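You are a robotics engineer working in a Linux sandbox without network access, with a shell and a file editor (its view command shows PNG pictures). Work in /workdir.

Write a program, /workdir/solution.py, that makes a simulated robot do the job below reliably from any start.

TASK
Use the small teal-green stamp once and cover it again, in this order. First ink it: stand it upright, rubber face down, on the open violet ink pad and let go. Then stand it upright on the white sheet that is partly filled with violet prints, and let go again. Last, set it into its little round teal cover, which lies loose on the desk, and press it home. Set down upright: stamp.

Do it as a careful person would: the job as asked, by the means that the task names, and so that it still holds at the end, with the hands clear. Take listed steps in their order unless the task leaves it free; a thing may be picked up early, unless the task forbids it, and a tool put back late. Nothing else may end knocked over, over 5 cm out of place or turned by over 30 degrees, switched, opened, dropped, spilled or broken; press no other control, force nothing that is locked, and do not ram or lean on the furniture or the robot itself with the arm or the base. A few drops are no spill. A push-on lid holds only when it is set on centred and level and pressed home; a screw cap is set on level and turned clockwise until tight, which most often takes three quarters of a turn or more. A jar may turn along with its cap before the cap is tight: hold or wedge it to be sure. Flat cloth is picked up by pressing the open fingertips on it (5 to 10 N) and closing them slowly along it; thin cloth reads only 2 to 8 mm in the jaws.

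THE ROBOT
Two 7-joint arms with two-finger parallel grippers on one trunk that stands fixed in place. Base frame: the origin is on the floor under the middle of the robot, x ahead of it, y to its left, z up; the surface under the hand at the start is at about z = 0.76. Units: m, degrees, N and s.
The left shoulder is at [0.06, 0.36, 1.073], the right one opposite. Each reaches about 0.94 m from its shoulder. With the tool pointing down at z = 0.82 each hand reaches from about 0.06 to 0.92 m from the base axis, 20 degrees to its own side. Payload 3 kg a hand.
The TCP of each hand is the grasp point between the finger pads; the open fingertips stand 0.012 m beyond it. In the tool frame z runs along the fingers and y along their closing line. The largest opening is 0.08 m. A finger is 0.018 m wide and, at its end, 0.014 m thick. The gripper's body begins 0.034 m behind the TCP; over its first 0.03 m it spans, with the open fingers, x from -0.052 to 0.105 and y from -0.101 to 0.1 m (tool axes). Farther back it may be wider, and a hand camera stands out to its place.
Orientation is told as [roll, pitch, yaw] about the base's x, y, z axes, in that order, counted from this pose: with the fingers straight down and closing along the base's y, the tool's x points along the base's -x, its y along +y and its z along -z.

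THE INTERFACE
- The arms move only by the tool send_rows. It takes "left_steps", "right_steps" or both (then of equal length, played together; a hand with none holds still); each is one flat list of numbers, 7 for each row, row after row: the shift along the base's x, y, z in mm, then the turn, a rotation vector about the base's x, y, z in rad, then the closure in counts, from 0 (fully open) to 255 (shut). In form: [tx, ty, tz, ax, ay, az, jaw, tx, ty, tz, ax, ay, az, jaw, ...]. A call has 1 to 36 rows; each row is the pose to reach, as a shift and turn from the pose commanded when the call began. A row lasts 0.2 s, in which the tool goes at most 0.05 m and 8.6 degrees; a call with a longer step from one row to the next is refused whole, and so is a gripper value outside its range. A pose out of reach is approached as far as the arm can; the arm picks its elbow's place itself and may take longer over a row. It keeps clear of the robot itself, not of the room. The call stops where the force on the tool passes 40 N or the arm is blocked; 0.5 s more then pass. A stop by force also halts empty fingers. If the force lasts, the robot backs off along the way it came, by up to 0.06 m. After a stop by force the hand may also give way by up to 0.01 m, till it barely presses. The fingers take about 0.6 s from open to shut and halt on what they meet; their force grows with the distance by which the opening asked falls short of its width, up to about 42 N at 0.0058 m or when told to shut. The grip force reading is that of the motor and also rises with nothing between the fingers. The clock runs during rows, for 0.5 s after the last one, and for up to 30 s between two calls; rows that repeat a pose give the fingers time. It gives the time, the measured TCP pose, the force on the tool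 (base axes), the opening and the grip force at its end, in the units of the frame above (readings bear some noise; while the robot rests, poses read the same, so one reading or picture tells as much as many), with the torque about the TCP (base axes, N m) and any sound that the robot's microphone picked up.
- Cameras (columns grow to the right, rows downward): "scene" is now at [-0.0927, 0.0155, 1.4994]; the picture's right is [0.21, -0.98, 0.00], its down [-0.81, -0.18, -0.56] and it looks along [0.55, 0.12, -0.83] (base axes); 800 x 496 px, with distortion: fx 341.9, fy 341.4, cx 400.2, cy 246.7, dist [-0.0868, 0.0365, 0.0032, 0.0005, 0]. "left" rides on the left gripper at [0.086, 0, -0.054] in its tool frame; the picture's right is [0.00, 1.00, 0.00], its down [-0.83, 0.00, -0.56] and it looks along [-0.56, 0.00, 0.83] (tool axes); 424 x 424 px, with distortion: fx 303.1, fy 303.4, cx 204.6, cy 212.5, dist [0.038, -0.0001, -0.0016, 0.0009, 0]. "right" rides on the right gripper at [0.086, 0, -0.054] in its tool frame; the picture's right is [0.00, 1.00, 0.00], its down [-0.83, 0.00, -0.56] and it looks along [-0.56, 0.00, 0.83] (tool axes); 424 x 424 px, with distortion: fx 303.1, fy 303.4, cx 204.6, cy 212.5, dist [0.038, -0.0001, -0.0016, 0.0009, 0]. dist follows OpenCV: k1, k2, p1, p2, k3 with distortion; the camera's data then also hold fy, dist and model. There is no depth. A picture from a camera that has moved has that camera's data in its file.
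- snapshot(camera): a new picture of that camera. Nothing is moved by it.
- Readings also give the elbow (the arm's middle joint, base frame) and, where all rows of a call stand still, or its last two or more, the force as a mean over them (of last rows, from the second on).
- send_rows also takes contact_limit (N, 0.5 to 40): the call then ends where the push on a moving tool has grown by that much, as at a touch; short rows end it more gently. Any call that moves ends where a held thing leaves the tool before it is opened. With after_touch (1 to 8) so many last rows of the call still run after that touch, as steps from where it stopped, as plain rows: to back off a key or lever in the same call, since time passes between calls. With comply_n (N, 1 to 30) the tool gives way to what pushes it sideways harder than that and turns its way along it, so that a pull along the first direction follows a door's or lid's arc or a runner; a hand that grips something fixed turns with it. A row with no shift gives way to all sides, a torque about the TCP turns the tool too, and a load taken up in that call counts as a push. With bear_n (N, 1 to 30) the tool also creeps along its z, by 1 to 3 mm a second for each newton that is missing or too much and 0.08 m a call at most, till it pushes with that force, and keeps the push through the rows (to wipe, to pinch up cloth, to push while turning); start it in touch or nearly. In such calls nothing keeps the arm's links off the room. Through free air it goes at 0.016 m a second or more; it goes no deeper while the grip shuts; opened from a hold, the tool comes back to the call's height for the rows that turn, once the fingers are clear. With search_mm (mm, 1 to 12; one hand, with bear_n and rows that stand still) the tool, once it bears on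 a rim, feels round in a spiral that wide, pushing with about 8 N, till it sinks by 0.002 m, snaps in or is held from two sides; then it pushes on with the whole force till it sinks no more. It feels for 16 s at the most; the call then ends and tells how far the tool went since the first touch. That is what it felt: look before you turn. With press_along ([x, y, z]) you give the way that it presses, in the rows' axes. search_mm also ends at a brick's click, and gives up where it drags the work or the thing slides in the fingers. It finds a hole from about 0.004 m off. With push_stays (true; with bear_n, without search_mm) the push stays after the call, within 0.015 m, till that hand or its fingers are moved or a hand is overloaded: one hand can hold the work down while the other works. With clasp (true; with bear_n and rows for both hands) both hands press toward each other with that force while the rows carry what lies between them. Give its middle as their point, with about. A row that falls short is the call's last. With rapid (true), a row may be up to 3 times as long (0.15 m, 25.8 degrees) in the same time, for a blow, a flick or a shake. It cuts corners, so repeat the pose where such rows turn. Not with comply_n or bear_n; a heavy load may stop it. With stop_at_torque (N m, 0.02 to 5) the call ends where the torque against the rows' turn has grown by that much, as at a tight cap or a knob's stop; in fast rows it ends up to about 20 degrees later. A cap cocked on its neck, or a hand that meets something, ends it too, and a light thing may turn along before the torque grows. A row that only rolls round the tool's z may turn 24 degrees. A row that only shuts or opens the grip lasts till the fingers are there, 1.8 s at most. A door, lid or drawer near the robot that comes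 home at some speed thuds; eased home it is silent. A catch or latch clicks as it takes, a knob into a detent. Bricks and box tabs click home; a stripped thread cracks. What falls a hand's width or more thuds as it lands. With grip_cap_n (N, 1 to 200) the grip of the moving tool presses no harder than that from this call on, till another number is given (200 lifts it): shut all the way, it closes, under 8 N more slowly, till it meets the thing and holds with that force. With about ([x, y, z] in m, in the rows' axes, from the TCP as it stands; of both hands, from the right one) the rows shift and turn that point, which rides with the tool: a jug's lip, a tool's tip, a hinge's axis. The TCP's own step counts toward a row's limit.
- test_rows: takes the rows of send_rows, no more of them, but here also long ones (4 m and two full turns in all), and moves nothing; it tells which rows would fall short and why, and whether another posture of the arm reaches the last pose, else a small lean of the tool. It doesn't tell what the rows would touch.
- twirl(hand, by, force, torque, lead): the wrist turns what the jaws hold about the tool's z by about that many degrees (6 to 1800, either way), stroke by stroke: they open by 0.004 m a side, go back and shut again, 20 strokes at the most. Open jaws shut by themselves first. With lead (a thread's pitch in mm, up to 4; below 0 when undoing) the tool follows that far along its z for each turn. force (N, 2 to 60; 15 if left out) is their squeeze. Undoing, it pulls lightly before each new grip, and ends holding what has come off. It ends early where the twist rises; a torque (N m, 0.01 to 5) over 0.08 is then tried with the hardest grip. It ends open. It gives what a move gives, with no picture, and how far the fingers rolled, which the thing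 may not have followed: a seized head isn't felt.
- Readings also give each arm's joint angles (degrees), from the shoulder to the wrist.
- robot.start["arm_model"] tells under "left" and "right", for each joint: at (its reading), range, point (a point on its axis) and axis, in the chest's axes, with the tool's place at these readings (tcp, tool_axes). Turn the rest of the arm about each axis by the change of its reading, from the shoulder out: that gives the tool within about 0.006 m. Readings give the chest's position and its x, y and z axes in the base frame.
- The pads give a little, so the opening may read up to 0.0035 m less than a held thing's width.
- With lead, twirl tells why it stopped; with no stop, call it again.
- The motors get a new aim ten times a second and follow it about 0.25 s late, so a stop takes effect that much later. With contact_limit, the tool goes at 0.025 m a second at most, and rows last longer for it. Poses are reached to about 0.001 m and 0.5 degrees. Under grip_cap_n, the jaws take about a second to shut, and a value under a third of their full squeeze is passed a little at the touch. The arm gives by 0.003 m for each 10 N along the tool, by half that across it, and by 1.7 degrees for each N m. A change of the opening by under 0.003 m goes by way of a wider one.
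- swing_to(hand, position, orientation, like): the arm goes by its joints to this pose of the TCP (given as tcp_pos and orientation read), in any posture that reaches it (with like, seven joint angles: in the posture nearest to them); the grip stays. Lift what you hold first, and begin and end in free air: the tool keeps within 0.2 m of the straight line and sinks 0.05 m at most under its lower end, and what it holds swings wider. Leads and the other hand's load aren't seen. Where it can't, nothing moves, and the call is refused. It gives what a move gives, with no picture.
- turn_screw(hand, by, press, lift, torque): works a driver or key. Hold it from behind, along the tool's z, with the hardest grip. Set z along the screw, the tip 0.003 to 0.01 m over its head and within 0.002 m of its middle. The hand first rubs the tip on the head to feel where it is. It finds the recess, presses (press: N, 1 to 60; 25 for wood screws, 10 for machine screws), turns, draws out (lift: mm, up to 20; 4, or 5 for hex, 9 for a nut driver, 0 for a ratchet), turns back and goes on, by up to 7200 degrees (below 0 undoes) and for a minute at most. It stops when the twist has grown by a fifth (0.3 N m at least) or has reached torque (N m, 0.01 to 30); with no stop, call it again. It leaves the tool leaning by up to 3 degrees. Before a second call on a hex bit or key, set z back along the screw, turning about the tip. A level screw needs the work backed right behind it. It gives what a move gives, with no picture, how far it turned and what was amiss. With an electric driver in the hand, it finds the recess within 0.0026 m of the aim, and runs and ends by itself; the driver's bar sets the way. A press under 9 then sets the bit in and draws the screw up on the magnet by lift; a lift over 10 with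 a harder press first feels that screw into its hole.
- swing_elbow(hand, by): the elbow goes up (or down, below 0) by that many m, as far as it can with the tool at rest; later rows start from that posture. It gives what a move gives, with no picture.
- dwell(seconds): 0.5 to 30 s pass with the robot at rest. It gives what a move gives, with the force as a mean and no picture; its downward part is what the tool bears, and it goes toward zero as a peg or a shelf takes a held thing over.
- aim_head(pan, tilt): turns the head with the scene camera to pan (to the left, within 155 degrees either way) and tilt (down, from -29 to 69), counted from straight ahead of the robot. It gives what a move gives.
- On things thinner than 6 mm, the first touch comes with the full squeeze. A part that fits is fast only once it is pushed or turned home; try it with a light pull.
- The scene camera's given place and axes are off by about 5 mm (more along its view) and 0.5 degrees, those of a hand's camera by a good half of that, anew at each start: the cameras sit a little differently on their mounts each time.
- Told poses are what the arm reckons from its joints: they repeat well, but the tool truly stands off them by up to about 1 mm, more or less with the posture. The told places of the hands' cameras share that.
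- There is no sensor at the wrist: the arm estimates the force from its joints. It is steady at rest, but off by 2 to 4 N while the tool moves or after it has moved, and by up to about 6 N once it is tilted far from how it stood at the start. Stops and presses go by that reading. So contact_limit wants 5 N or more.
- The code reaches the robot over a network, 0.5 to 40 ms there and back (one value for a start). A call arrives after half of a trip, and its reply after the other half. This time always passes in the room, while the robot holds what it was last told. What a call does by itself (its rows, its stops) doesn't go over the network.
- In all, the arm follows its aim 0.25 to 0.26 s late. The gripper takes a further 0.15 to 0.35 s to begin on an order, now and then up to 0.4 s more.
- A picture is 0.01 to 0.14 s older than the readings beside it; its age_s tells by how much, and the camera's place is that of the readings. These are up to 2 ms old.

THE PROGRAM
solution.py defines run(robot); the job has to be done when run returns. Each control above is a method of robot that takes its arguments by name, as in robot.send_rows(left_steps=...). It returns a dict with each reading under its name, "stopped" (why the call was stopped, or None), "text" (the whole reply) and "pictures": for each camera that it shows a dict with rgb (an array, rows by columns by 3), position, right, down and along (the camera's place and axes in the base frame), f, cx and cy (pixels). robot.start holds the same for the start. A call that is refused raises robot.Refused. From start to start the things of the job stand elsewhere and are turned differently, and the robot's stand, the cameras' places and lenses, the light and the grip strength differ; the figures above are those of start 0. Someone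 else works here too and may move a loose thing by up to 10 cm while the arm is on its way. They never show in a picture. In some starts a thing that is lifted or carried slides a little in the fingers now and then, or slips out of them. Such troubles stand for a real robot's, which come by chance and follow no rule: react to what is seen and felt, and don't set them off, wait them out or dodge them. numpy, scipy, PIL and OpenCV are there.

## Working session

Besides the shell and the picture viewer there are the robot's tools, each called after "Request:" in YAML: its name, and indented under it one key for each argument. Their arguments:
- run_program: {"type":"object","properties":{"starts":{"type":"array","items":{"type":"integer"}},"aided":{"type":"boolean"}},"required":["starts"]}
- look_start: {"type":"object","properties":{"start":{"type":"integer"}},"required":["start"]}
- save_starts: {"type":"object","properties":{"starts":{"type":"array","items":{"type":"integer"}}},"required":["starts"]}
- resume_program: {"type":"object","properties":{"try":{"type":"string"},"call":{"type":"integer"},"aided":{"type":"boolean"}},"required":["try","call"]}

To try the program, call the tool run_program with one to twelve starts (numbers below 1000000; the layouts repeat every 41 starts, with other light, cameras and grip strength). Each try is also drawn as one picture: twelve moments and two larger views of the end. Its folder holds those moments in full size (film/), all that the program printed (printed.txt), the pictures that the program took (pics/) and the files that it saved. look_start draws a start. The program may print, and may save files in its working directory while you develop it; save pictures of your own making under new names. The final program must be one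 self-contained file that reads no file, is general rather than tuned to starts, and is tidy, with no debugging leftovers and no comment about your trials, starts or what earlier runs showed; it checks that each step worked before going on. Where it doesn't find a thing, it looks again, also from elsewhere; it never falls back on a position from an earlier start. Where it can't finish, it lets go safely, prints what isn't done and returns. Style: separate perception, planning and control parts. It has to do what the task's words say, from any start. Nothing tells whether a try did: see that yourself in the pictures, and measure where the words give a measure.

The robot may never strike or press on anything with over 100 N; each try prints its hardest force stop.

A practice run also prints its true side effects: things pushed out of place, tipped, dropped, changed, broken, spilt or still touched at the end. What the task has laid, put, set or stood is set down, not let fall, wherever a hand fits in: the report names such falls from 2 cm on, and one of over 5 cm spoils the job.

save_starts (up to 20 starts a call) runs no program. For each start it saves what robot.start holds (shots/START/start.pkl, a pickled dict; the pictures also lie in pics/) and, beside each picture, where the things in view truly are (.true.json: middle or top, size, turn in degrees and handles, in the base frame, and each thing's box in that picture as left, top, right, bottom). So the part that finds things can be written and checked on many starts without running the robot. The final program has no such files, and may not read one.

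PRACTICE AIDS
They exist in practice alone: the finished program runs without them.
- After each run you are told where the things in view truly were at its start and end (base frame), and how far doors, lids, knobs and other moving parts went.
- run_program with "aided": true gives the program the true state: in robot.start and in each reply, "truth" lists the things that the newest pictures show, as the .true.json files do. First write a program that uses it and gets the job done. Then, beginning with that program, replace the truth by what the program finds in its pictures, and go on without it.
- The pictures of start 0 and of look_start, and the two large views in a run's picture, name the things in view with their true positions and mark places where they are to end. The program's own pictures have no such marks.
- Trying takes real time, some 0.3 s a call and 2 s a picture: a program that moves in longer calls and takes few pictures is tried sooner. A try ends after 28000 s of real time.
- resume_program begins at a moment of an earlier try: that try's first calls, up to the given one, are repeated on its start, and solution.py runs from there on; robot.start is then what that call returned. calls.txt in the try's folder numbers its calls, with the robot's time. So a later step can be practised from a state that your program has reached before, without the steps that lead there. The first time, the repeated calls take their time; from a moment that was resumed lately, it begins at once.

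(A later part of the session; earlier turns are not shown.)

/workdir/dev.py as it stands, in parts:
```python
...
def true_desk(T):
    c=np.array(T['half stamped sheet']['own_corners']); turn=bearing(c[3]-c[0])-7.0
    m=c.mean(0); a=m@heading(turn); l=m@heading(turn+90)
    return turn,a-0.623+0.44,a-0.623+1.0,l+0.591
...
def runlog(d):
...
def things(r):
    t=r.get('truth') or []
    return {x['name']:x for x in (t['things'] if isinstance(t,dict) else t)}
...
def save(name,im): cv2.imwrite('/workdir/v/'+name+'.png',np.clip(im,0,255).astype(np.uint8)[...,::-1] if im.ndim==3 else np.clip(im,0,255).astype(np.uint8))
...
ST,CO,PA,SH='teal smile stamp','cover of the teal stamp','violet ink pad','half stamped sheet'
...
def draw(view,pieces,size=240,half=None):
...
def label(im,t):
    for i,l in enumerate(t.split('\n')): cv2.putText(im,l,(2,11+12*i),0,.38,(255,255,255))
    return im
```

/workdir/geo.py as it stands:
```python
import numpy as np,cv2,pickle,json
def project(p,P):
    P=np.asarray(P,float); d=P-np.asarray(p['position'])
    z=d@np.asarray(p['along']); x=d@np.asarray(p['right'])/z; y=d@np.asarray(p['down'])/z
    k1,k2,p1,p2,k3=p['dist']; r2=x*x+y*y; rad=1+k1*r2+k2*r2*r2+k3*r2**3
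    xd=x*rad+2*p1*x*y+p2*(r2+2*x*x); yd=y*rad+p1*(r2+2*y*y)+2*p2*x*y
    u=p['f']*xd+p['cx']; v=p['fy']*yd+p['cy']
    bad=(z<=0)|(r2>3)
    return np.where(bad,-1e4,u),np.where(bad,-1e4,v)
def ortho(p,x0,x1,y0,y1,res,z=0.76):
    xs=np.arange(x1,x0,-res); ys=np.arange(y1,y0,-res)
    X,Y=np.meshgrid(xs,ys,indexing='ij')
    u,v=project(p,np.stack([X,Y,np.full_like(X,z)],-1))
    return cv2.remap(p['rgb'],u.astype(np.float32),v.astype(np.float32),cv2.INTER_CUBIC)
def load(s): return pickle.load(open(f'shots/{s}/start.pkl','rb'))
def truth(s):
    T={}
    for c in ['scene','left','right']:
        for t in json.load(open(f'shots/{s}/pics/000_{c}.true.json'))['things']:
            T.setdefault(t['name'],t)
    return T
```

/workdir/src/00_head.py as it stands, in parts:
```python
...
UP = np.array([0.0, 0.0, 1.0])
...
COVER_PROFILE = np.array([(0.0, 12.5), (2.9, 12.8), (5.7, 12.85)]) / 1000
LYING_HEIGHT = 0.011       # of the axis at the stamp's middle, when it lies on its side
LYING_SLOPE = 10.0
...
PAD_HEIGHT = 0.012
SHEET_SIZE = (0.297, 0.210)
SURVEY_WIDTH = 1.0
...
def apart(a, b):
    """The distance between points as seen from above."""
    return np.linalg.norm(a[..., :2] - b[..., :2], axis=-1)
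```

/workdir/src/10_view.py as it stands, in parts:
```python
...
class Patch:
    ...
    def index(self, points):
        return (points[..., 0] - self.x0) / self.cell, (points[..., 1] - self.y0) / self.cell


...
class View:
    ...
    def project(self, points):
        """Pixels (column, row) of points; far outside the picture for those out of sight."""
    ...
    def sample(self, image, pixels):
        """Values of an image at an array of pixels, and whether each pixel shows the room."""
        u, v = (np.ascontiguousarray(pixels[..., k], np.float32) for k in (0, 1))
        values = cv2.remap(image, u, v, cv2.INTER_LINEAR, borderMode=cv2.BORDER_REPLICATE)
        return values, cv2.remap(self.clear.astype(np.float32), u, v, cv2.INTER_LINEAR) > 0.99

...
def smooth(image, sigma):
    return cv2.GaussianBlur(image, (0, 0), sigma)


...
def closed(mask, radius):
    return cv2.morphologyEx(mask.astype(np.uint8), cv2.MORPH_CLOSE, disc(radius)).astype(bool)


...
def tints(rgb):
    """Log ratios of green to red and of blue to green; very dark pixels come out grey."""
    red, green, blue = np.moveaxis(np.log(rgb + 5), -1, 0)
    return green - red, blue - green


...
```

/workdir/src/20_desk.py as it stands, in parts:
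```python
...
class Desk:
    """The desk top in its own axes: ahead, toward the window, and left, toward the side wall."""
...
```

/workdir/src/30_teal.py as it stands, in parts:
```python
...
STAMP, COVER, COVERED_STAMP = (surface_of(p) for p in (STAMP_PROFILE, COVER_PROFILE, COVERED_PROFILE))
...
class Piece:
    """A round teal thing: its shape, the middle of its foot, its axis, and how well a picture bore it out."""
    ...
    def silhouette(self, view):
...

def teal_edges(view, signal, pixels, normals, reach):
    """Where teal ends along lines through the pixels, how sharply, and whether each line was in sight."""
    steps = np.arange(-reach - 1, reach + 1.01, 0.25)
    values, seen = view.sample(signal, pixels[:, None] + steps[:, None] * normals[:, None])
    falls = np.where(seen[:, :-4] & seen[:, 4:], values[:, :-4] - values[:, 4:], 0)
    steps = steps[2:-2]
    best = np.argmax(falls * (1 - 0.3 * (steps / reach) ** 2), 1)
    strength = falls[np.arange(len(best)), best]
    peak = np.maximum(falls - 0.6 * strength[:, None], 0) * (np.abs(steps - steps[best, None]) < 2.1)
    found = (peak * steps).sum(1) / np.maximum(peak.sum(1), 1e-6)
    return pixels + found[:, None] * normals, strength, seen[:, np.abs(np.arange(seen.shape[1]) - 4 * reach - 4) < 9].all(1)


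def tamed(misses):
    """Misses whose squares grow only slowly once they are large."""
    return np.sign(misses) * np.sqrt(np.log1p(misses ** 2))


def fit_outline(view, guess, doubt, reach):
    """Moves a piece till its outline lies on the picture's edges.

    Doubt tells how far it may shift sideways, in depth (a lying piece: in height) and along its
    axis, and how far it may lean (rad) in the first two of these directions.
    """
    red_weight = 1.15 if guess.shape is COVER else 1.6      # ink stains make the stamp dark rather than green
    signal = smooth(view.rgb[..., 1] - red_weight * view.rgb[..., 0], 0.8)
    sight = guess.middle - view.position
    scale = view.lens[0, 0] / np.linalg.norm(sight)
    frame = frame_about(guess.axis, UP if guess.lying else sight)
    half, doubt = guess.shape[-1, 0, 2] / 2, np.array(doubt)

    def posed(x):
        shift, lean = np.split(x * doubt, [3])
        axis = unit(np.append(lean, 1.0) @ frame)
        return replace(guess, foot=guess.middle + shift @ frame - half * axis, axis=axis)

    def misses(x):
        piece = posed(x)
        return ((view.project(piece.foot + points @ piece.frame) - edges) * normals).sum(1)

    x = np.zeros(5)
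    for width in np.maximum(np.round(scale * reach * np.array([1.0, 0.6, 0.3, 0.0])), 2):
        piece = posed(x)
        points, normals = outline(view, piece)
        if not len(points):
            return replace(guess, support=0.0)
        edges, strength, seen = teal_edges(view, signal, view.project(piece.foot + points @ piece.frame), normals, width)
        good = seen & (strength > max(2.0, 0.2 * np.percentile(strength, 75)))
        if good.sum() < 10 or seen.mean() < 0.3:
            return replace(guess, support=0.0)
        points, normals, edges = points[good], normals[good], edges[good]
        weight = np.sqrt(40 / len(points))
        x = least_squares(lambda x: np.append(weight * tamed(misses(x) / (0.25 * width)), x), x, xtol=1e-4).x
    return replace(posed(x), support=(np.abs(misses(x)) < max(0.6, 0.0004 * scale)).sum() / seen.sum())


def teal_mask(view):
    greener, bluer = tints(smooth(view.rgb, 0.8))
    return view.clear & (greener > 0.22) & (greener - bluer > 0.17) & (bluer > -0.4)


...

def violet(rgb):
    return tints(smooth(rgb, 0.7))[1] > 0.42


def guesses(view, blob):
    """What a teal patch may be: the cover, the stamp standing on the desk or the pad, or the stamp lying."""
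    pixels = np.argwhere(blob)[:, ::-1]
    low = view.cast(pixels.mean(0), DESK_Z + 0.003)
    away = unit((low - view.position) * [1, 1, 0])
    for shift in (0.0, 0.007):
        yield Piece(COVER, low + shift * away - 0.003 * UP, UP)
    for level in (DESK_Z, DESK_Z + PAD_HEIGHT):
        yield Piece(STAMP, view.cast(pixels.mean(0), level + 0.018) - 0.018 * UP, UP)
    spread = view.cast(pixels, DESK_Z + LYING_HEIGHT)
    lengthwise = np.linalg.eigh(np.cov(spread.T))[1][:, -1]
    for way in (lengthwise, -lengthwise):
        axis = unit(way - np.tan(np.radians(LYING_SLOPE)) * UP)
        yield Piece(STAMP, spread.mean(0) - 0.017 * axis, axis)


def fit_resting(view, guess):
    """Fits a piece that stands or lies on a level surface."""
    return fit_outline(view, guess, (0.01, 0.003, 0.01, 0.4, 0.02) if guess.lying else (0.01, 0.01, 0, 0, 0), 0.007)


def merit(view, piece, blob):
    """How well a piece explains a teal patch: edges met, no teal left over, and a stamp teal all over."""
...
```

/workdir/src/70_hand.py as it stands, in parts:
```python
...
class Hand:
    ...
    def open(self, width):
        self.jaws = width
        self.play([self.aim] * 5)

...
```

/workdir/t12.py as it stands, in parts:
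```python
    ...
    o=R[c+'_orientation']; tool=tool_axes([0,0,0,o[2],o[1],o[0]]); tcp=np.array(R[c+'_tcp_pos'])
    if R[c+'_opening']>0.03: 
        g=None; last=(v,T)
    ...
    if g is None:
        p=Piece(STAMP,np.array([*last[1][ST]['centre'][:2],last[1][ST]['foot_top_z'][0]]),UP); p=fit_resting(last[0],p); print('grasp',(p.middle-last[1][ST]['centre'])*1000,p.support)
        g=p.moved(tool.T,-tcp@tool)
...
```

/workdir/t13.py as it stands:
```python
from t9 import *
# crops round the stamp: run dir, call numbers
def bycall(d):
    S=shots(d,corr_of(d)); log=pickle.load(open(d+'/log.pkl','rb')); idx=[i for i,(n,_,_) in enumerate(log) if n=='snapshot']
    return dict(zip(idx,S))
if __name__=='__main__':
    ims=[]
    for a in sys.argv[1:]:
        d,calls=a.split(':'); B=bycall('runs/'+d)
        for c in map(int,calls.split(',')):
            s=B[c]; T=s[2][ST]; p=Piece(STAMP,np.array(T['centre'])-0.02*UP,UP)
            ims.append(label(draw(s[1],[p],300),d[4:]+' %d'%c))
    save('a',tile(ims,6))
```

View /workdir/v/a.png

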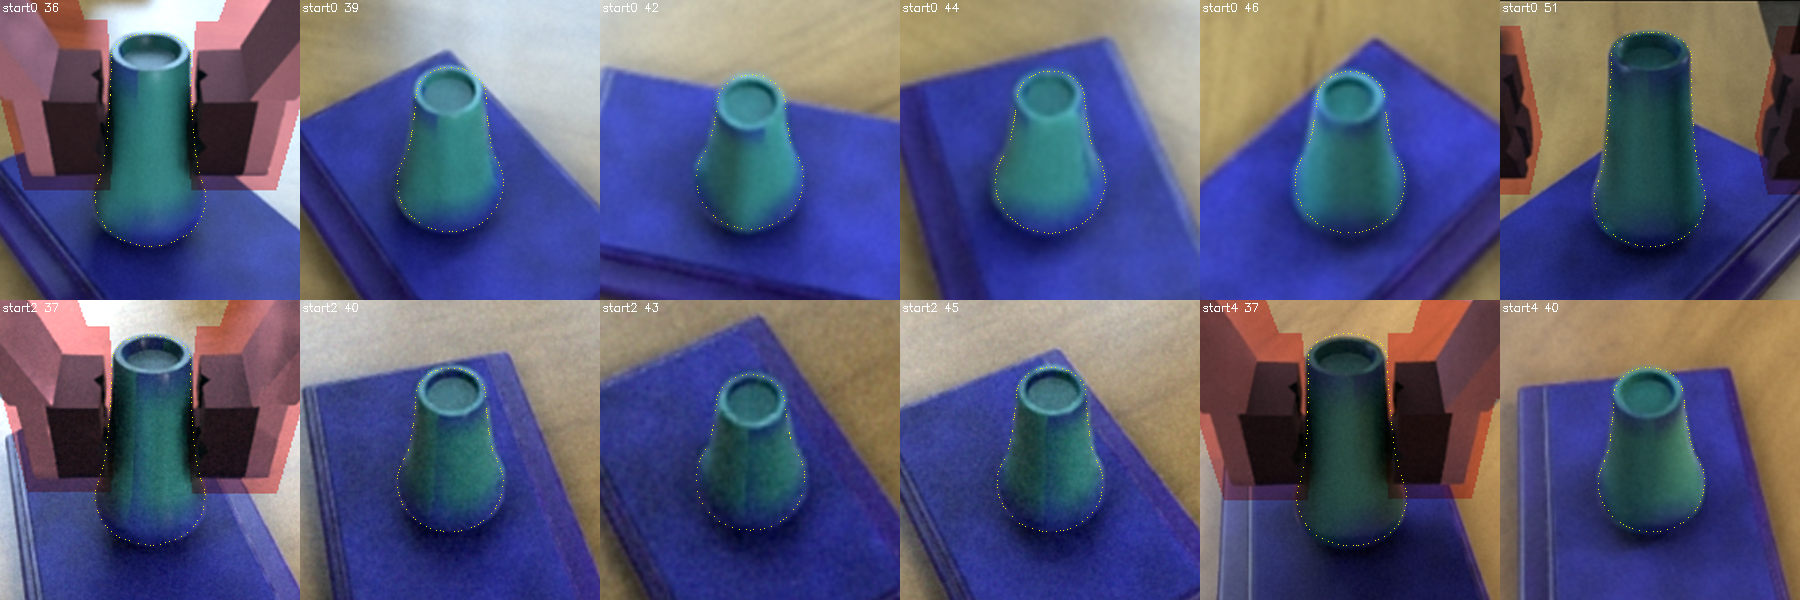

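```bash
cd /workdir && python3 - <<'EOF'
import re
p='src/30_teal.py'; s=open(p).read()
s=s.replace('''def tamed(misses):''','''def violet(rgb):
    return tints(smooth(rgb, 0.7))[1] > 0.42


def tamed(misses):''')
s=s.replace('''def violet(rgb):
    return tints(smooth(rgb, 0.7))[1] > 0.42


def guesses''','''def guesses''')
s=s.replace('''    sight = guess.middle - view.position
    scale''','''    ink = violet(view.rgb).astype(np.float32)
    sight = guess.middle - view.position
    scale''')
s=s.replace('''        edges, strength, seen = teal_edges(view, signal, view.project(piece.foot + points @ piece.frame), normals, width)
        good = seen & (strength > max(2.0, 0.2 * np.percentile(strength, 75)))
''','''        pixels = view.project(piece.foot + points @ piece.frame)
        edges, strength, seen = teal_edges(view, signal, pixels, normals, width)
        if guess.shape is STAMP:                            # its inked foot has no outline against the pad
            seen &= (points[:, 2] > INKED_HEIGHT) | (view.sample(ink, (pixels + 3 * normals)[None])[0][0] < 0.5)
        good = seen & (strength > max(2.0, 0.2 * np.percentile(strength, 75)))
''')
open(p,'w').write(s)
p='src/00_head.py'; s=open(p).read()
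s=s.replace("LYING_HEIGHT = 0.011 ","INKED_HEIGHT = 0.012       # how far up the ink stains the stamp\nLYING_HEIGHT = 0.011 ")
open(p,'w').write(s)
EOF
cat > t14.py <<'EOF'
from t13 import *
# merits of all guesses for the stamp standing on the pad
for d in sys.argv[1:]:
    B=bycall('runs/'+d)
    for c,s in B.items():
        cam,v,T,R,f=s
        if cam=='scene' or ST not in T or R[cam+'_opening']<0.03 or not 0.770<T[ST]['foot_top_z'][0]<0.774: continue
        true=Piece(STAMP,np.array([*T[ST]['centre'][:2],0.772]),UP); sil=true.silhouette(v)&v.clear
        if sil.sum()<50: continue
        desk=Desk(*true_desk(things(runlog('runs/'+d)[0][2]))) if c==min(B) or 'desk' not in dir() else desk
        fol=fit_resting(v,replace(true,foot=true.foot+[0.002,-0.002,0]))
        out='%s %3d d %.2f fol %.2f %s teal %.2f |'%(d,c,np.linalg.norm(v.position-true.foot),fol.support,(1000*(fol.foot-true.foot)[:2]).round(1),teal_mask(v)[sil].mean())
        labels,_=ndimage.label(closed(teal_mask(v),2)); l=np.bincount(labels[sil])[1:]
        if len(l):
            blob=labels==l.argmax()+1
            for g in guesses(v,blob):
                p=fit_resting(v,g); out+=' %s%.2f/%.2f'%('C' if p.shape is COVER else 'L' if p.lying else 'S',p.support,merit(v,p,blob))
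        print(out)
EOF
python3 t14.py 013_start0 013_start1 013_start2 013_start4 011_start0
```

```text
013_start0  39 d 0.16 fol 0.62 [-0.6 -0.1] teal 0.82 | C0.34/-0.23 C0.34/-0.50 S0.56/0.37 S0.63/0.63 L0.28/0.11 L0.43/0.38
013_start0  42 d 0.22 fol 0.97 [-0.4  0.2] teal 0.86 | C0.36/-0.07 C0.15/-0.50 S0.69/0.52 S0.97/0.97 L0.40/0.28 L0.61/0.60
013_start0  44 d 0.26 fol 0.63 [-0.8  0.5] teal 0.77 | C0.51/0.11 C0.48/0.11 S0.80/0.65 S0.33/0.33 L0.46/0.30 L0.86/0.86
013_start0  46 d 0.26 fol 0.78 [0.1 1.3] teal 0.85 | C0.28/-0.17 C0.15/-0.56 S0.76/0.58 S0.70/0.70 L0.68/0.66 L0.34/0.19
013_start0  48 d 0.17 fol 0.70 [0.1 0. ] teal 0.88 | C0.30/-0.30 C0.28/-0.60 S0.32/0.03 S0.77/0.77 L0.37/0.20 L0.35/0.14
013_start0  51 d 0.12 fol 0.97 [ 0.3 -0.3] teal 0.84 | C0.08/-0.91 C0.12/-0.89 S0.31/-0.10 S0.94/0.94 L0.22/-0.47 L0.18/-0.35
013_start0  65 d 0.16 fol 0.71 [ 0.8 -0.1] teal 0.86 | C0.28/-0.32 C0.32/-0.57 S0.45/0.16 S0.75/0.75 L0.41/0.20 L0.31/0.10
013_start0  67 d 0.16 fol 0.76 [ 0.8 -0.3] teal 0.85 | C0.24/-0.35 C0.28/-0.60 S0.41/0.12 S0.71/0.71 L0.47/0.40 L0.31/0.10
013_start0  70 d 0.12 fol 0.97 [ 0.8 -0.5] teal 0.82 | C0.08/-0.91 C0.14/-0.87 S0.31/-0.09 S0.97/0.97 L0.16/-0.54 L0.16/-0.37
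013_start1  40 d 0.17 fol 0.83 [-0.4 -1.1] teal 0.80 | C0.32/-0.24 C0.33/-0.48 S0.68/0.50 S0.83/0.83 L0.44/0.20 L0.51/0.49
013_start1  42 d 0.17 fol 0.70 [-0.3 -0.9] teal 0.80 | C0.33/-0.18 C0.21/-0.58 S0.58/0.40 S0.70/0.70 L0.39/0.17 L0.63/0.61
013_start1  45 d 0.12 fol 0.95 [ 0.3 -1.9] teal 0.77 | C0.16/-0.80 C0.23/-0.76 S0.35/0.09 S0.95/0.95 L0.38/-0.16 L0.27/-0.40
013_start2  40 d 0.16 fol 0.43 [ 1.8 -0.3] teal 0.72 | C0.45/-0.05 C0.43/-0.46 S0.41/0.25 S0.43/0.43 L0.30/0.14 L0.51/0.47
013_start2  43 d 0.22 fol 0.68 [-1. -0.] teal 0.75 | C0.46/0.10 C0.14/-0.43 S0.83/0.68 S0.68/0.68 L0.32/0.19 L0.67/0.66
013_start2  45 d 0.16 fol 0.32 [ 3.6 -2.3] teal 0.73 | C0.38/-0.15 C0.32/-0.51 S0.57/0.42 S0.40/0.40 L0.51/0.29 L0.45/0.40
013_start2  48 d 0.22 fol 0.60 [-1.   0.2] teal 0.75 | C0.53/0.11 C0.18/-0.43 S0.80/0.65 S0.69/0.69 L0.57/0.25 L0.71/0.70
013_start2  50 d 0.16 fol 0.37 [ 4.2 -2.9] teal 0.75 | C0.31/-0.21 C0.32/-0.50 S0.56/0.40 S0.35/0.35 L0.45/0.28 L0.50/0.43
013_start2  53 d 0.22 fol 0.62 [-1.1 -0.2] teal 0.74 | C0.37/0.00 C0.26/-0.46 S0.70/0.55 S0.63/0.63 L0.41/0.30 L0.82/0.82
013_start2  55 d 0.16 fol 0.35 [ 3.5 -1.6] teal 0.74 | C0.27/-0.22 C0.22/-0.63 S0.70/0.54 S0.29/0.29 L0.41/0.21 L0.43/0.40
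013_start2  58 d 0.21 fol 0.48 [-1.  -0.2] teal 0.74 | C0.54/0.16 C0.28/-0.15 S0.79/0.64 S0.45/0.45 L0.49/0.18 L0.88/0.87
013_start2  60 d 0.16 fol 0.62 [-0.5 -0.2] teal 0.74 | C0.39/-0.14 C0.23/-0.59 S0.53/0.38 S0.60/0.60 L0.51/0.33 L0.44/0.31
013_start2  63 d 0.22 fol 0.50 [-1.   0.6] teal 0.74 | C0.27/-0.05 C0.16/-0.48 S0.84/0.69 S0.65/0.65 L0.35/0.10 L0.85/0.85
013_start2  65 d 0.15 fol 0.65 [-0.8 -0.2] teal 0.75 | C0.39/-0.14 C0.21/-0.64 S0.36/0.13 S0.36/0.36 L0.43/0.25 L0.57/0.52
013_start2  68 d 0.20 fol 0.65 [-1.   0.1] teal 0.75 | C0.30/-0.06 C0.15/-0.47 S0.90/0.75 S0.65/0.65 L0.34/0.20 L0.70/0.70
013_start2  70 d 0.15 fol 0.43 [ 3.5 -2.4] teal 0.74 | C0.36/-0.17 C0.33/-0.53 S0.55/0.39 S0.44/0.44 L0.61/0.38 L0.41/0.35
013_start2  73 d 0.21 fol 0.55 [-0.9  0.5] teal 0.74 | C0.49/0.16 C0.25/-0.41 S0.80/0.65 S0.53/0.53 L0.21/0.07 L0.80/0.80
013_start2  75 d 0.16 fol 0.29 [ 3.4 -1.9] teal 0.73 | C0.38/-0.15 C0.37/-0.47 S0.60/0.44 S0.49/0.49 L0.49/0.28 L0.44/0.32
013_start4  40 d 0.16 fol 0.41 [0.1 0.3] teal 0.82 | C0.27/-0.28 C0.30/-0.59 S0.63/0.39 S0.42/0.42 L0.46/0.23 L0.45/0.33
013_start4  43 d 0.22 fol 0.66 [-1.4  0.6] teal 0.84 | C0.41/-0.02 C0.15/-0.50 S0.79/0.63 S0.66/0.65 L0.29/0.10 L0.62/0.60
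013_start4  45 d 0.17 fol 0.66 [-1.   0.5] teal 0.81 | C0.47/-0.09 C0.38/-0.49 S0.47/0.26 S0.69/0.69 L0.35/0.15 L0.40/0.27
013_start4  48 d 0.12 fol 0.51 [ 6.1 -1.4] teal 0.73 | C0.19/-0.60 C0.18/-0.72 S0.41/0.08 S0.49/0.23 L0.09/-0.19 L0.26/-0.11
013_start4  51 d 0.22 fol 0.59 [-1.2  0.7] teal 0.83 | C0.44/-0.01 C0.14/-0.51 S0.95/0.79 S0.77/0.77 L0.33/0.14 L0.67/0.65
013_start4  53 d 0.15 fol 0.74 [-1.   0.4] teal 0.82 | C0.29/-0.29 C0.40/-0.52 S0.47/0.22 S0.75/0.75 L0.21/0.02 L0.65/0.63
013_start4  56 d 0.12 fol 0.46 [ 7.3 -1.6] teal 0.73 | C0.19/-0.61 C0.18/-0.70 S0.43/0.12 S0.47/0.17 L0.10/-0.17 L0.20/-0.17
013_start4  59 d 0.22 fol 0.79 [-1.2  0.8] teal 0.84 | C0.39/-0.03 C0.23/-0.46 S0.78/0.62 S0.72/0.72 L0.37/0.11 L0.64/0.61
013_start4  61 d 0.17 fol 0.70 [-1.3  0.4] teal 0.82 | C0.41/-0.14 C0.23/-0.64 S0.45/0.25 S0.76/0.76 L0.28/0.15 L0.57/0.50
013_start4  64 d 0.12 fol 0.49 [ 6.8 -1.7] teal 0.72 | C0.24/-0.57 C0.22/-0.67 S0.23/-0.06 S0.51/0.22 L0.13/-0.12 L0.14/-0.22
011_start0  49 d 0.17 fol 0.87 [-1.1 -0.1] teal 0.85 | C0.45/0.02 C0.16/-0.50 S0.57/0.39 S0.86/0.86 L0.45/0.27 L0.29/0.27
011_start0  52 d 0.21 fol 0.91 [-0.7  0. ] teal 0.87 | C0.43/-0.02 C0.27/-0.41 S0.66/0.48 S0.91/0.91 L0.38/0.25 L0.53/0.52
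011_start0  54 d 0.15 fol 1.00 [-0.1  0. ] teal 0.87 | C0.38/-0.27 C0.44/-0.45 S0.46/0.18 S1.00/1.00 L0.37/0.03 L0.39/0.23
011_start0  57 d 0.12 fol 0.99 [ 0.8 -0.4] teal 0.80 | C0.15/-0.86 C0.11/-0.89 S0.35/-0.02 S0.99/0.99 L0.39/-0.18 L0.35/-0.42
011_start0  71 d 0.16 fol 0.96 [0.4 0.2] teal 0.87 | C0.44/-0.16 C0.22/-0.61 S0.41/0.17 S0.91/0.91 L0.42/0.26 L0.46/0.44
011_start0  73 d 0.16 fol 0.98 [ 0.4 -0.3] teal 0.86 | C0.27/-0.35 C0.23/-0.64 S0.47/0.21 S0.98/0.98 L0.32/0.03 L0.45/0.35
011_start0  76 d 0.11 fol 0.95 [ 0.8 -0.4] teal 0.81 | C0.11/-0.87 C0.14/-0.90 S0.33/-0.08 S0.96/0.96 L0.31/-0.26 L0.28/-0.50
```

```bash
cd /workdir && cat > t15.py <<'EOF'
from t13 import *
ims=[]
for a in sys.argv[1:]:
    d,calls=a.split(':'); B=bycall('runs/'+d)
    for c in map(int,calls.split(',')):
        v,T=B[c][1],B[c][2][ST]; p=Piece(STAMP,np.array([*T['centre'][:2],T['foot_top_z'][0]]),UP)
        cc=v.project(p.middle); half=int(0.034*303/np.linalg.norm(p.middle-v.position)); k=300/(2*half); M=np.array([[-k,0,150+k*cc[0]],[0,-k,150+k*cc[1]]])
        R,G,Bl=np.moveaxis(v.rgb,-1,0)
        col=[draw(v,[p,fit_resting(v,p)],300)]
        gr,bl=tints(smooth(v.rgb,0.8))
        for sig in (128+1.5*smooth(G-1.6*R,0.8),128+1.5*smooth(G-0.7*Bl,0.8),128-150*(bl-0.3)):
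            col.append(np.repeat(cv2.warpAffine(sig,M,(300,300),flags=cv2.INTER_CUBIC)[...,None],3,2))
        ims.append(np.vstack(col))
save('a',np.hstack(ims))
EOF
python3 t15.py 013_start2:40,45,53 013_start4:40,48 013_start0:39
```

```text
(no output)
```

View /workdir/v/a.png

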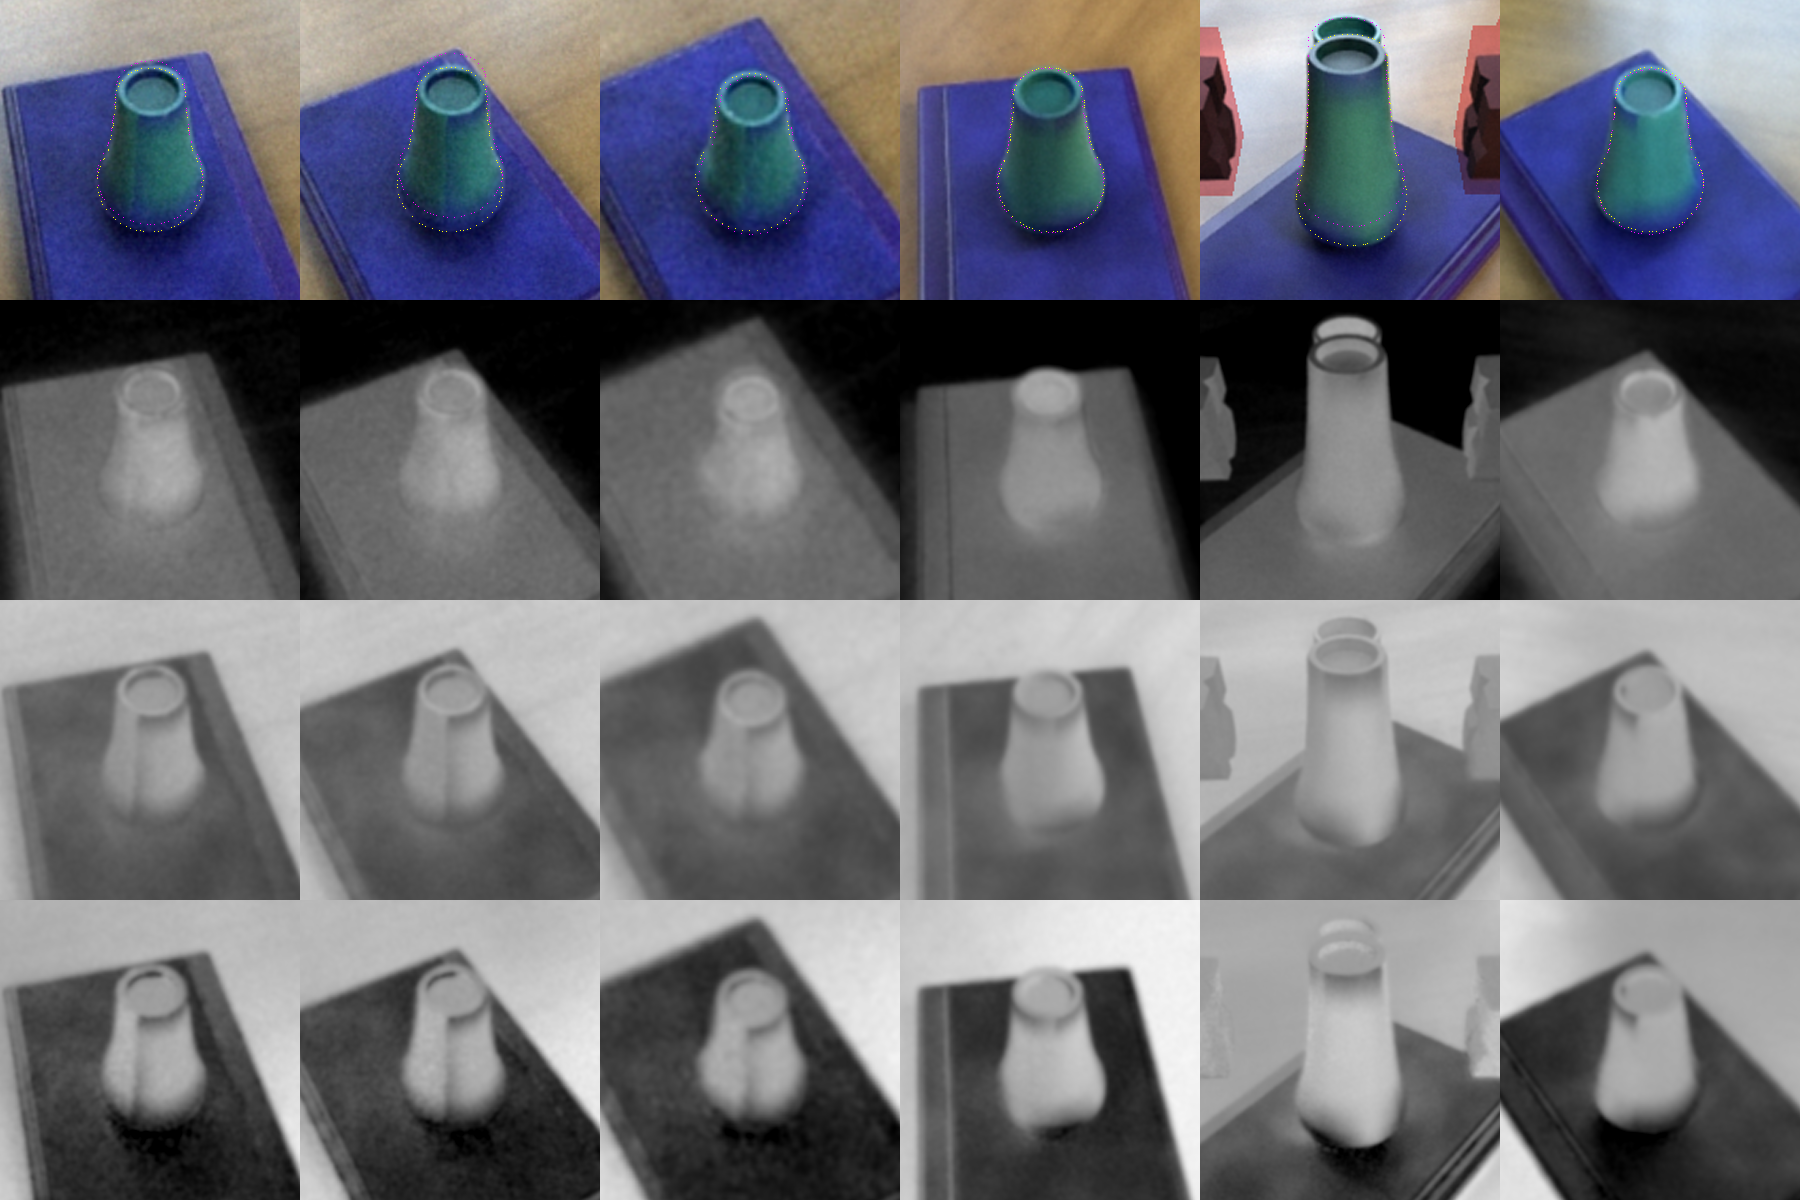

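```bash
cd /workdir && python3 - <<'EOF'
p='src/30_teal.py'; s=open(p).read()
a=s.index('def teal_edges'); b=s.index('def violet')
s=s[:a]+'''def teal_signals(view, shape):
    """Two images that fall where a teal shape ends: one against the desk and the sheet, one against the pad."""
    red_weight = 1.15 if shape is COVER else 1.6            # ink stains make the stamp dark rather than green
    rgb = smooth(view.rgb, 0.8)
    return np.dstack([rgb[..., 1] - red_weight * rgb[..., 0], -150 * (tints(rgb)[1] - VIOLET)])


def teal_edges(view, signals, pixels, normals, reach):
    """Where teal ends along lines through the pixels, how sharply, and whether each line was in sight."""
    steps = np.arange(-reach - 1, reach + 1.01, 0.25)
    values, seen = view.sample(signals, pixels[:, None] + steps[:, None] * normals[:, None])
    against_pad = values[:, steps > 1, 1].min(1, keepdims=True) < -15
    values = np.where(against_pad, values[..., 1], values[..., 0])
    falls = np.where(seen[:, :-4] & seen[:, 4:], values[:, :-4] - values[:, 4:], 0)
    in_sight = seen[:, np.abs(steps) < 2.1].all(1)
    steps = steps[2:-2]
    best = np.argmax(falls * (1 - 0.3 * (steps / reach) ** 2), 1)
    strength = falls[np.arange(len(best)), best]
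    peak = np.maximum(falls - 0.6 * strength[:, None], 0) * (np.abs(steps - steps[best, None]) < 2.1)
    found = (peak * steps).sum(1) / np.maximum(peak.sum(1), 1e-6)
    return pixels + found[:, None] * normals, strength, in_sight


'''+s[b:]
s=s.replace('''    red_weight = 1.15 if guess.shape is COVER else 1.6      # ink stains make the stamp dark rather than green
    signal = smooth(view.rgb[..., 1] - red_weight * view.rgb[..., 0], 0.8)
    ink = violet(view.rgb).astype(np.float32)
''','''    signals = teal_signals(view, guess.shape)
''')
s=s.replace('''teal_edges(view, signal, pixels, normals, width)
        if guess.shape is STAMP:                            # its inked foot has no outline against the pad
            seen &= (points[:, 2] > INKED_HEIGHT) | (view.sample(ink, (pixels + 3 * normals)[None])[0][0] < 0.5)
''','''teal_edges(view, signals, pixels, normals, width)
''')
s=s.replace("[1] > 0.42","[1] > VIOLET")
open(p,'w').write(s)
p='src/00_head.py'; s=open(p).read()
s=s.replace("INKED_HEIGHT = 0.012       # how far up the ink stains the stamp\n","")
s=s.replace("SHEET_SIZE =","VIOLET = 0.42              # the pad's log ratio of blue to green is above this\nSHEET_SIZE =")
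open(p,'w').write(s)
EOF
python3 t14.py 013_start0 013_start1 013_start2 013_start4 011_start0
```

```text
013_start0  39 d 0.16 fol 0.45 [-0.5  0.7] teal 0.82 | C0.44/-0.17 C0.33/-0.52 S0.38/0.18 S0.37/0.37 L0.39/0.24 L0.45/0.34
013_start0  42 d 0.22 fol 0.46 [-0.3  0.6] teal 0.86 | C0.47/0.05 C0.35/-0.29 S0.58/0.40 S0.50/0.50 L0.37/0.22 L0.45/0.43
013_start0  44 d 0.26 fol 0.51 [0.1 1. ] teal 0.77 | C0.46/0.06 C0.41/-0.25 S0.46/0.31 S0.51/0.51 L0.36/0.22 L0.54/0.53
013_start0  46 d 0.26 fol 0.51 [ 0.3 -0.4] teal 0.85 | C0.30/-0.20 C0.30/-0.43 S0.49/0.30 S0.53/0.53 L0.56/0.55 L0.38/0.11
013_start0  48 d 0.17 fol 0.57 [0.2 0. ] teal 0.88 | C0.23/-0.39 C0.23/-0.64 S0.35/0.10 S0.60/0.60 L0.42/0.35 L0.21/-0.03
013_start0  51 d 0.12 fol 0.75 [ 0.3 -0.2] teal 0.84 | C0.11/-0.93 C0.07/-0.95 S0.35/-0.05 S0.75/0.74 L0.07/-0.62 L0.15/-0.34
013_start0  65 d 0.16 fol 0.56 [ 0.8 -0. ] teal 0.86 | C0.30/-0.36 C0.34/-0.54 S0.37/0.08 S0.48/0.48 L0.53/0.46 L0.20/-0.04
013_start0  67 d 0.16 fol 0.56 [ 0.8 -0.2] teal 0.85 | C0.27/-0.36 C0.40/-0.47 S0.32/-0.00 S0.57/0.57 L0.49/0.43 L0.20/-0.03
013_start0  70 d 0.12 fol 0.74 [ 0.8 -0.4] teal 0.82 | C0.13/-0.85 C0.10/-0.96 S0.32/-0.08 S0.74/0.74 L0.15/-0.54 L0.18/-0.30
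013_start1  40 d 0.17 fol 0.59 [-0.2 -0.9] teal 0.80 | C0.25/-0.35 C0.29/-0.51 S0.40/0.21 S0.54/0.54 L0.37/0.18 L0.52/0.47
013_start1  42 d 0.17 fol 0.53 [-0.1 -1. ] teal 0.80 | C0.31/-0.32 C0.29/-0.50 S0.49/0.30 S0.55/0.55 L0.36/0.13 L0.59/0.55
013_start1  45 d 0.12 fol 0.72 [ 1.1 -3.2] teal 0.77 | C0.16/-0.80 C0.14/-0.81 S0.35/0.09 S0.72/0.72 L0.34/-0.15 L0.30/-0.38
013_start2  40 d 0.16 fol 0.63 [ 2.  -1.1] teal 0.72 | C0.27/-0.27 C0.30/-0.41 S0.39/0.24 S0.64/0.64 L0.14/0.01 L0.57/0.52
013_start2  43 d 0.22 fol 0.53 [ 0.7 -1. ] teal 0.75 | C0.46/0.08 C0.28/-0.33 S0.52/0.37 S0.55/0.55 L0.27/0.14 L0.42/0.39
013_start2  45 d 0.16 fol 0.55 [ 1.7 -1.5] teal 0.73 | C0.39/-0.14 C0.28/-0.52 S0.38/0.19 S0.54/0.54 L0.34/0.20 L0.55/0.41
013_start2  48 d 0.22 fol 0.58 [ 1.  -1.2] teal 0.75 | C0.49/0.11 C0.29/-0.33 S0.60/0.45 S0.55/0.55 L0.32/0.19 L0.39/0.39
013_start2  50 d 0.16 fol 0.57 [ 1.1 -1.2] teal 0.75 | C0.34/-0.18 C0.28/-0.54 S0.52/0.37 S0.56/0.56 L0.34/0.20 L0.46/0.36
013_start2  53 d 0.22 fol 0.55 [ 1.8 -1.3] teal 0.74 | C0.52/0.13 C0.27/-0.34 S0.56/0.41 S0.58/0.58 L0.33/0.16 L0.40/0.40
013_start2  55 d 0.16 fol 0.72 [ 1.4 -1.4] teal 0.74 | C0.28/-0.27 C0.26/-0.56 S0.44/0.27 S0.66/0.66 L0.29/0.12 L0.54/0.41
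013_start2  58 d 0.21 fol 0.51 [ 2.3 -2.1] teal 0.74 | C0.58/0.19 C0.26/-0.38 S0.54/0.39 S0.54/0.54 L0.30/0.12 L0.42/0.42
013_start2  60 d 0.16 fol 0.54 [ 0.8 -0.9] teal 0.74 | C0.27/-0.26 C0.32/-0.49 S0.49/0.34 S0.54/0.54 L0.28/0.14 L0.49/0.36
013_start2  63 d 0.22 fol 0.57 [ 1.1 -0.6] teal 0.74 | C0.42/0.04 C0.23/-0.39 S0.54/0.39 S0.60/0.60 L0.30/0.11 L0.38/0.38
013_start2  65 d 0.15 fol 0.63 [ 1.6 -1.5] teal 0.75 | C0.21/-0.32 C0.17/-0.58 S0.35/0.13 S0.62/0.62 L0.38/0.24 L0.52/0.39
013_start2  68 d 0.20 fol 0.59 [ 1.2 -1.2] teal 0.75 | C0.52/0.11 C0.23/-0.40 S0.61/0.46 S0.63/0.63 L0.35/0.16 L0.39/0.39
013_start2  70 d 0.15 fol 0.63 [ 1.3 -1.5] teal 0.74 | C0.34/-0.24 C0.23/-0.51 S0.45/0.23 S0.67/0.67 L0.29/0.15 L0.60/0.48
013_start2  73 d 0.21 fol 0.65 [ 0.6 -0.7] teal 0.74 | C0.56/0.20 C0.30/-0.35 S0.61/0.46 S0.65/0.65 L0.28/0.15 L0.54/0.53
013_start2  75 d 0.16 fol 0.54 [ 1.2 -1.3] teal 0.73 | C0.32/-0.23 C0.19/-0.53 S0.33/0.18 S0.55/0.55 L0.29/0.13 L0.52/0.42
013_start4  40 d 0.16 fol 0.51 [-0.  -0.1] teal 0.82 | C0.24/-0.38 C0.29/-0.60 S0.38/0.10 S0.62/0.62 L0.34/0.11 L0.50/0.40
013_start4  43 d 0.22 fol 0.45 [ 0.1 -0. ] teal 0.84 | C0.39/-0.01 C0.23/-0.45 S0.40/0.23 S0.42/0.42 L0.10/-0.02 L0.42/0.42
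013_start4  45 d 0.17 fol 0.70 [-0.7  0.1] teal 0.81 | C0.32/-0.27 C0.23/-0.64 S0.41/0.19 S0.70/0.70 L0.34/0.21 L0.48/0.44
013_start4  48 d 0.12 fol 0.71 [-1.   0.4] teal 0.73 | C0.18/-0.62 C0.17/-0.74 S0.40/0.22 S0.73/0.56 L0.17/-0.10 L0.16/-0.23
013_start4  51 d 0.22 fol 0.55 [-0.6 -0.1] teal 0.83 | C0.36/-0.06 C0.31/-0.38 S0.50/0.33 S0.50/0.50 L0.14/0.03 L0.35/0.34
013_start4  53 d 0.15 fol 0.70 [-0.7  0.2] teal 0.82 | C0.33/-0.32 C0.36/-0.56 S0.33/0.07 S0.71/0.71 L0.33/0.16 L0.36/0.18
013_start4  56 d 0.12 fol 0.75 [-1.   0.4] teal 0.73 | C0.19/-0.61 C0.21/-0.66 S0.38/0.09 S0.75/0.72 L0.12/-0.14 L0.14/-0.24
013_start4  59 d 0.22 fol 0.41 [-0.5 -0.3] teal 0.84 | C0.32/-0.18 C0.28/-0.42 S0.46/0.29 S0.48/0.48 L0.31/0.12 L0.33/0.33
013_start4  61 d 0.17 fol 0.65 [-1.   0.2] teal 0.82 | C0.30/-0.34 C0.23/-0.63 S0.42/0.20 S0.65/0.65 L0.29/0.15 L0.43/0.35
013_start4  64 d 0.12 fol 0.65 [-1.   0.2] teal 0.72 | C0.18/-0.63 C0.24/-0.58 S0.43/0.25 S0.67/0.48 L0.16/-0.09 L0.23/-0.15
011_start0  49 d 0.17 fol 0.49 [0.1 0.2] teal 0.85 | C0.41/-0.11 C0.27/-0.39 S0.49/0.29 S0.49/0.49 L0.18/0.02 L0.50/0.47
011_start0  52 d 0.21 fol 0.54 [-0.5  0.3] teal 0.87 | C0.41/-0.04 C0.21/-0.47 S0.52/0.34 S0.54/0.54 L0.38/0.23 L0.40/0.38
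011_start0  54 d 0.15 fol 0.58 [-0.1  0.1] teal 0.87 | C0.37/-0.27 C0.25/-0.64 S0.34/0.08 S0.58/0.58 L0.38/0.23 L0.46/0.32
011_start0  57 d 0.12 fol 0.69 [ 0.7 -0.2] teal 0.80 | C0.12/-0.83 C0.11/-0.88 S0.33/-0.04 S0.70/0.70 L0.33/-0.21 L0.28/-0.40
011_start0  71 d 0.16 fol 0.61 [0.2 0.2] teal 0.87 | C0.29/-0.28 C0.34/-0.49 S0.44/0.21 S0.57/0.57 L0.40/0.25 L0.49/0.37
011_start0  73 d 0.16 fol 0.53 [ 0.4 -0.2] teal 0.86 | C0.30/-0.31 C0.26/-0.61 S0.34/0.09 S0.56/0.56 L0.34/0.21 L0.50/0.36
011_start0  76 d 0.11 fol 0.66 [ 0.7 -0.4] teal 0.81 | C0.12/-0.91 C0.17/-0.88 S0.33/-0.07 S0.65/0.65 L0.39/-0.14 L0.28/-0.46
```

```bash
cd /workdir && cat > t16.py <<'EOF'
from t13 import *
import dev
data=[]
for d in ('013_start0','013_start1','013_start2','013_start4','011_start0'):
    B=bycall('runs/'+d); k=0
    for c,s in B.items():
        cam,v,T,R,f=s
        if cam=='scene' or ST not in T or R[cam+'_opening']<0.03 or not 0.770<T[ST]['foot_top_z'][0]<0.774: continue
        true=Piece(STAMP,np.array([*T[ST]['centre'][:2],0.772]),UP); sil=true.silhouette(v)&v.clear
        if sil.sum()>50 and k<7: data.append((d,c,v,true)); k+=1
base=src
def variant(sig,tol,foot):
    s=base.replace("-150 * (tints(rgb)[1] - VIOLET)]","-150 * (tints(rgb)[1] - VIOLET), %s]"%sig).replace("values[..., 1], values[..., 0])","values[..., 2], values[..., 0])")
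    s=s.replace("strength, in_sight\n","strength, in_sight, against_pad[:,0]\n").replace("edges, strength, seen = teal_edges(view, signals, pixels, normals, width)",
      "edges, strength, seen, vague = teal_edges(view, signals, pixels, normals, width)\n        seen &= ~(vague&(points[:,2]<%f))"%foot)
    s=s.replace("(np.abs(misses(x)) < max(0.6, 0.0004 * scale))","(np.abs(misses(x)) < np.where(vague[good],%f,1)*max(0.6, 0.0004 * scale))"%tol)
    g={}; exec(compile(s,'v','exec'),g); return g
for sig in ('-150*tints(rgb)[1]','2*rgb[...,1]-rgb[...,2]','1.4*rgb[...,1]-rgb[...,2]','2*rgb[...,1]-rgb[...,0]-0.7*rgb[...,2]'):
  for tol,foot in ((1,0.012),(2,0.012),(2,-1),(2,0.006)):
    g=variant(sig,tol,foot); out=[]
    for d,c,v,true in data:
        v=g['View'](**v.__dict__); P=g['Piece'](g['STAMP'],true.foot+[0.002,-0.002,0],UP)
        fol=g['fit_resting'](v,P); sil=true.silhouette(v)&v.clear
        labels,_=ndimage.label(closed(teal_mask(v),2)); blob=labels==np.bincount(labels[sil])[1:].argmax()+1
        m=[g['merit'](v,g['fit_resting'](v,q),blob) for q in list(g['guesses'](v,blob))[3:]]
        out.append((fol.support,1000*apart(fol.foot,true.foot),m[0],m[0]-max(m[1:])))
    o=np.array(out); print(sig,tol,foot,'sup min %.2f mean %.2f err max %.1f mean %.1f merit min %.2f lead min %.2f mean %.2f neg %d'%(o[:,0].min(),o[:,0].mean(),o[:,1].max(),o[:,1].mean(),o[:,2].min(),o[:,3].min(),o[:,3].mean(),(o[:,3]<0).sum()),flush=True)
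EOF
python3 t16.py
```

```text
-150*tints(rgb)[1] 1 0.012 sup min 0.43 mean 0.77 err max 7.4 mean 1.1 merit min 0.18 lead min 0.00 mean 0.47 neg 0
-150*tints(rgb)[1] 2 0.012 sup min 0.43 mean 0.90 err max 7.4 mean 1.1 merit min 0.18 lead min -0.01 mean 0.53 neg 1
-150*tints(rgb)[1] 2 -1 sup min 0.65 mean 0.83 err max 3.3 mean 1.0 merit min 0.59 lead min -0.10 mean 0.39 neg 1
-150*tints(rgb)[1] 2 0.006 sup min 0.44 mean 0.86 err max 7.4 mean 1.2 merit min 0.14 lead min 0.09 mean 0.51 neg 0
2*rgb[...,1]-rgb[...,2] 1 0.012 sup min 0.44 mean 0.80 err max 7.4 mean 1.1 merit min 0.17 lead min 0.02 mean 0.51 neg 0
2*rgb[...,1]-rgb[...,2] 2 0.012 sup min 0.45 mean 0.91 err max 7.4 mean 1.1 merit min 0.17 lead min -0.03 mean 0.54 neg 1
2*rgb[...,1]-rgb[...,2] 2 -1 sup min 0.55 mean 0.75 err max 4.8 mean 1.5 merit min 0.41 lead min -0.07 mean 0.36 neg 2
2*rgb[...,1]-rgb[...,2] 2 0.006 sup min 0.45 mean 0.84 err max 7.4 mean 1.1 merit min 0.18 lead min -0.02 mean 0.51 neg 1
1.4*rgb[...,1]-rgb[...,2] 1 0.012 sup min 0.45 mean 0.84 err max 7.4 mean 1.1 merit min 0.18 lead min 0.09 mean 0.51 neg 0
1.4*rgb[...,1]-rgb[...,2] 2 0.012 sup min 0.45 mean 0.92 err max 7.4 mean 1.1 merit min 0.18 lead min 0.04 mean 0.52 neg 0
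1.4*rgb[...,1]-rgb[...,2] 2 -1 sup min 0.49 mean 0.73 err max 5.0 mean 1.5 merit min 0.54 lead min -0.16 mean 0.35 neg 4
1.4*rgb[...,1]-rgb[...,2] 2 0.006 sup min 0.49 mean 0.83 err max 7.5 mean 1.1 merit min 0.19 lead min 0.06 mean 0.49 neg 0
2*rgb[...,1]-rgb[...,0]-0.7*rgb[...,2] 1 0.012 sup min 0.42 mean 0.87 err max 7.4 mean 1.1 merit min 0.16 lead min 0.02 mean 0.58 neg 0
2*rgb[...,1]-rgb[...,0]-0.7*rgb[...,2] 2 0.012 sup min 0.42 mean 0.93 err max 7.4 mean 1.1 merit min 0.16 lead min 0.05 mean 0.55 neg 0
2*rgb[...,1]-rgb[...,0]-0.7*rgb[...,2] 2 -1 sup min 0.65 mean 0.77 err max 4.8 mean 1.4 merit min 0.53 lead min -0.07 mean 0.36 neg 6
2*rgb[...,1]-rgb[...,0]-0.7*rgb[...,2] 2 0.006 sup min 0.42 mean 0.85 err max 7.4 mean 1.1 merit min 0.15 lead min 0.03 mean 0.51 neg 0
```

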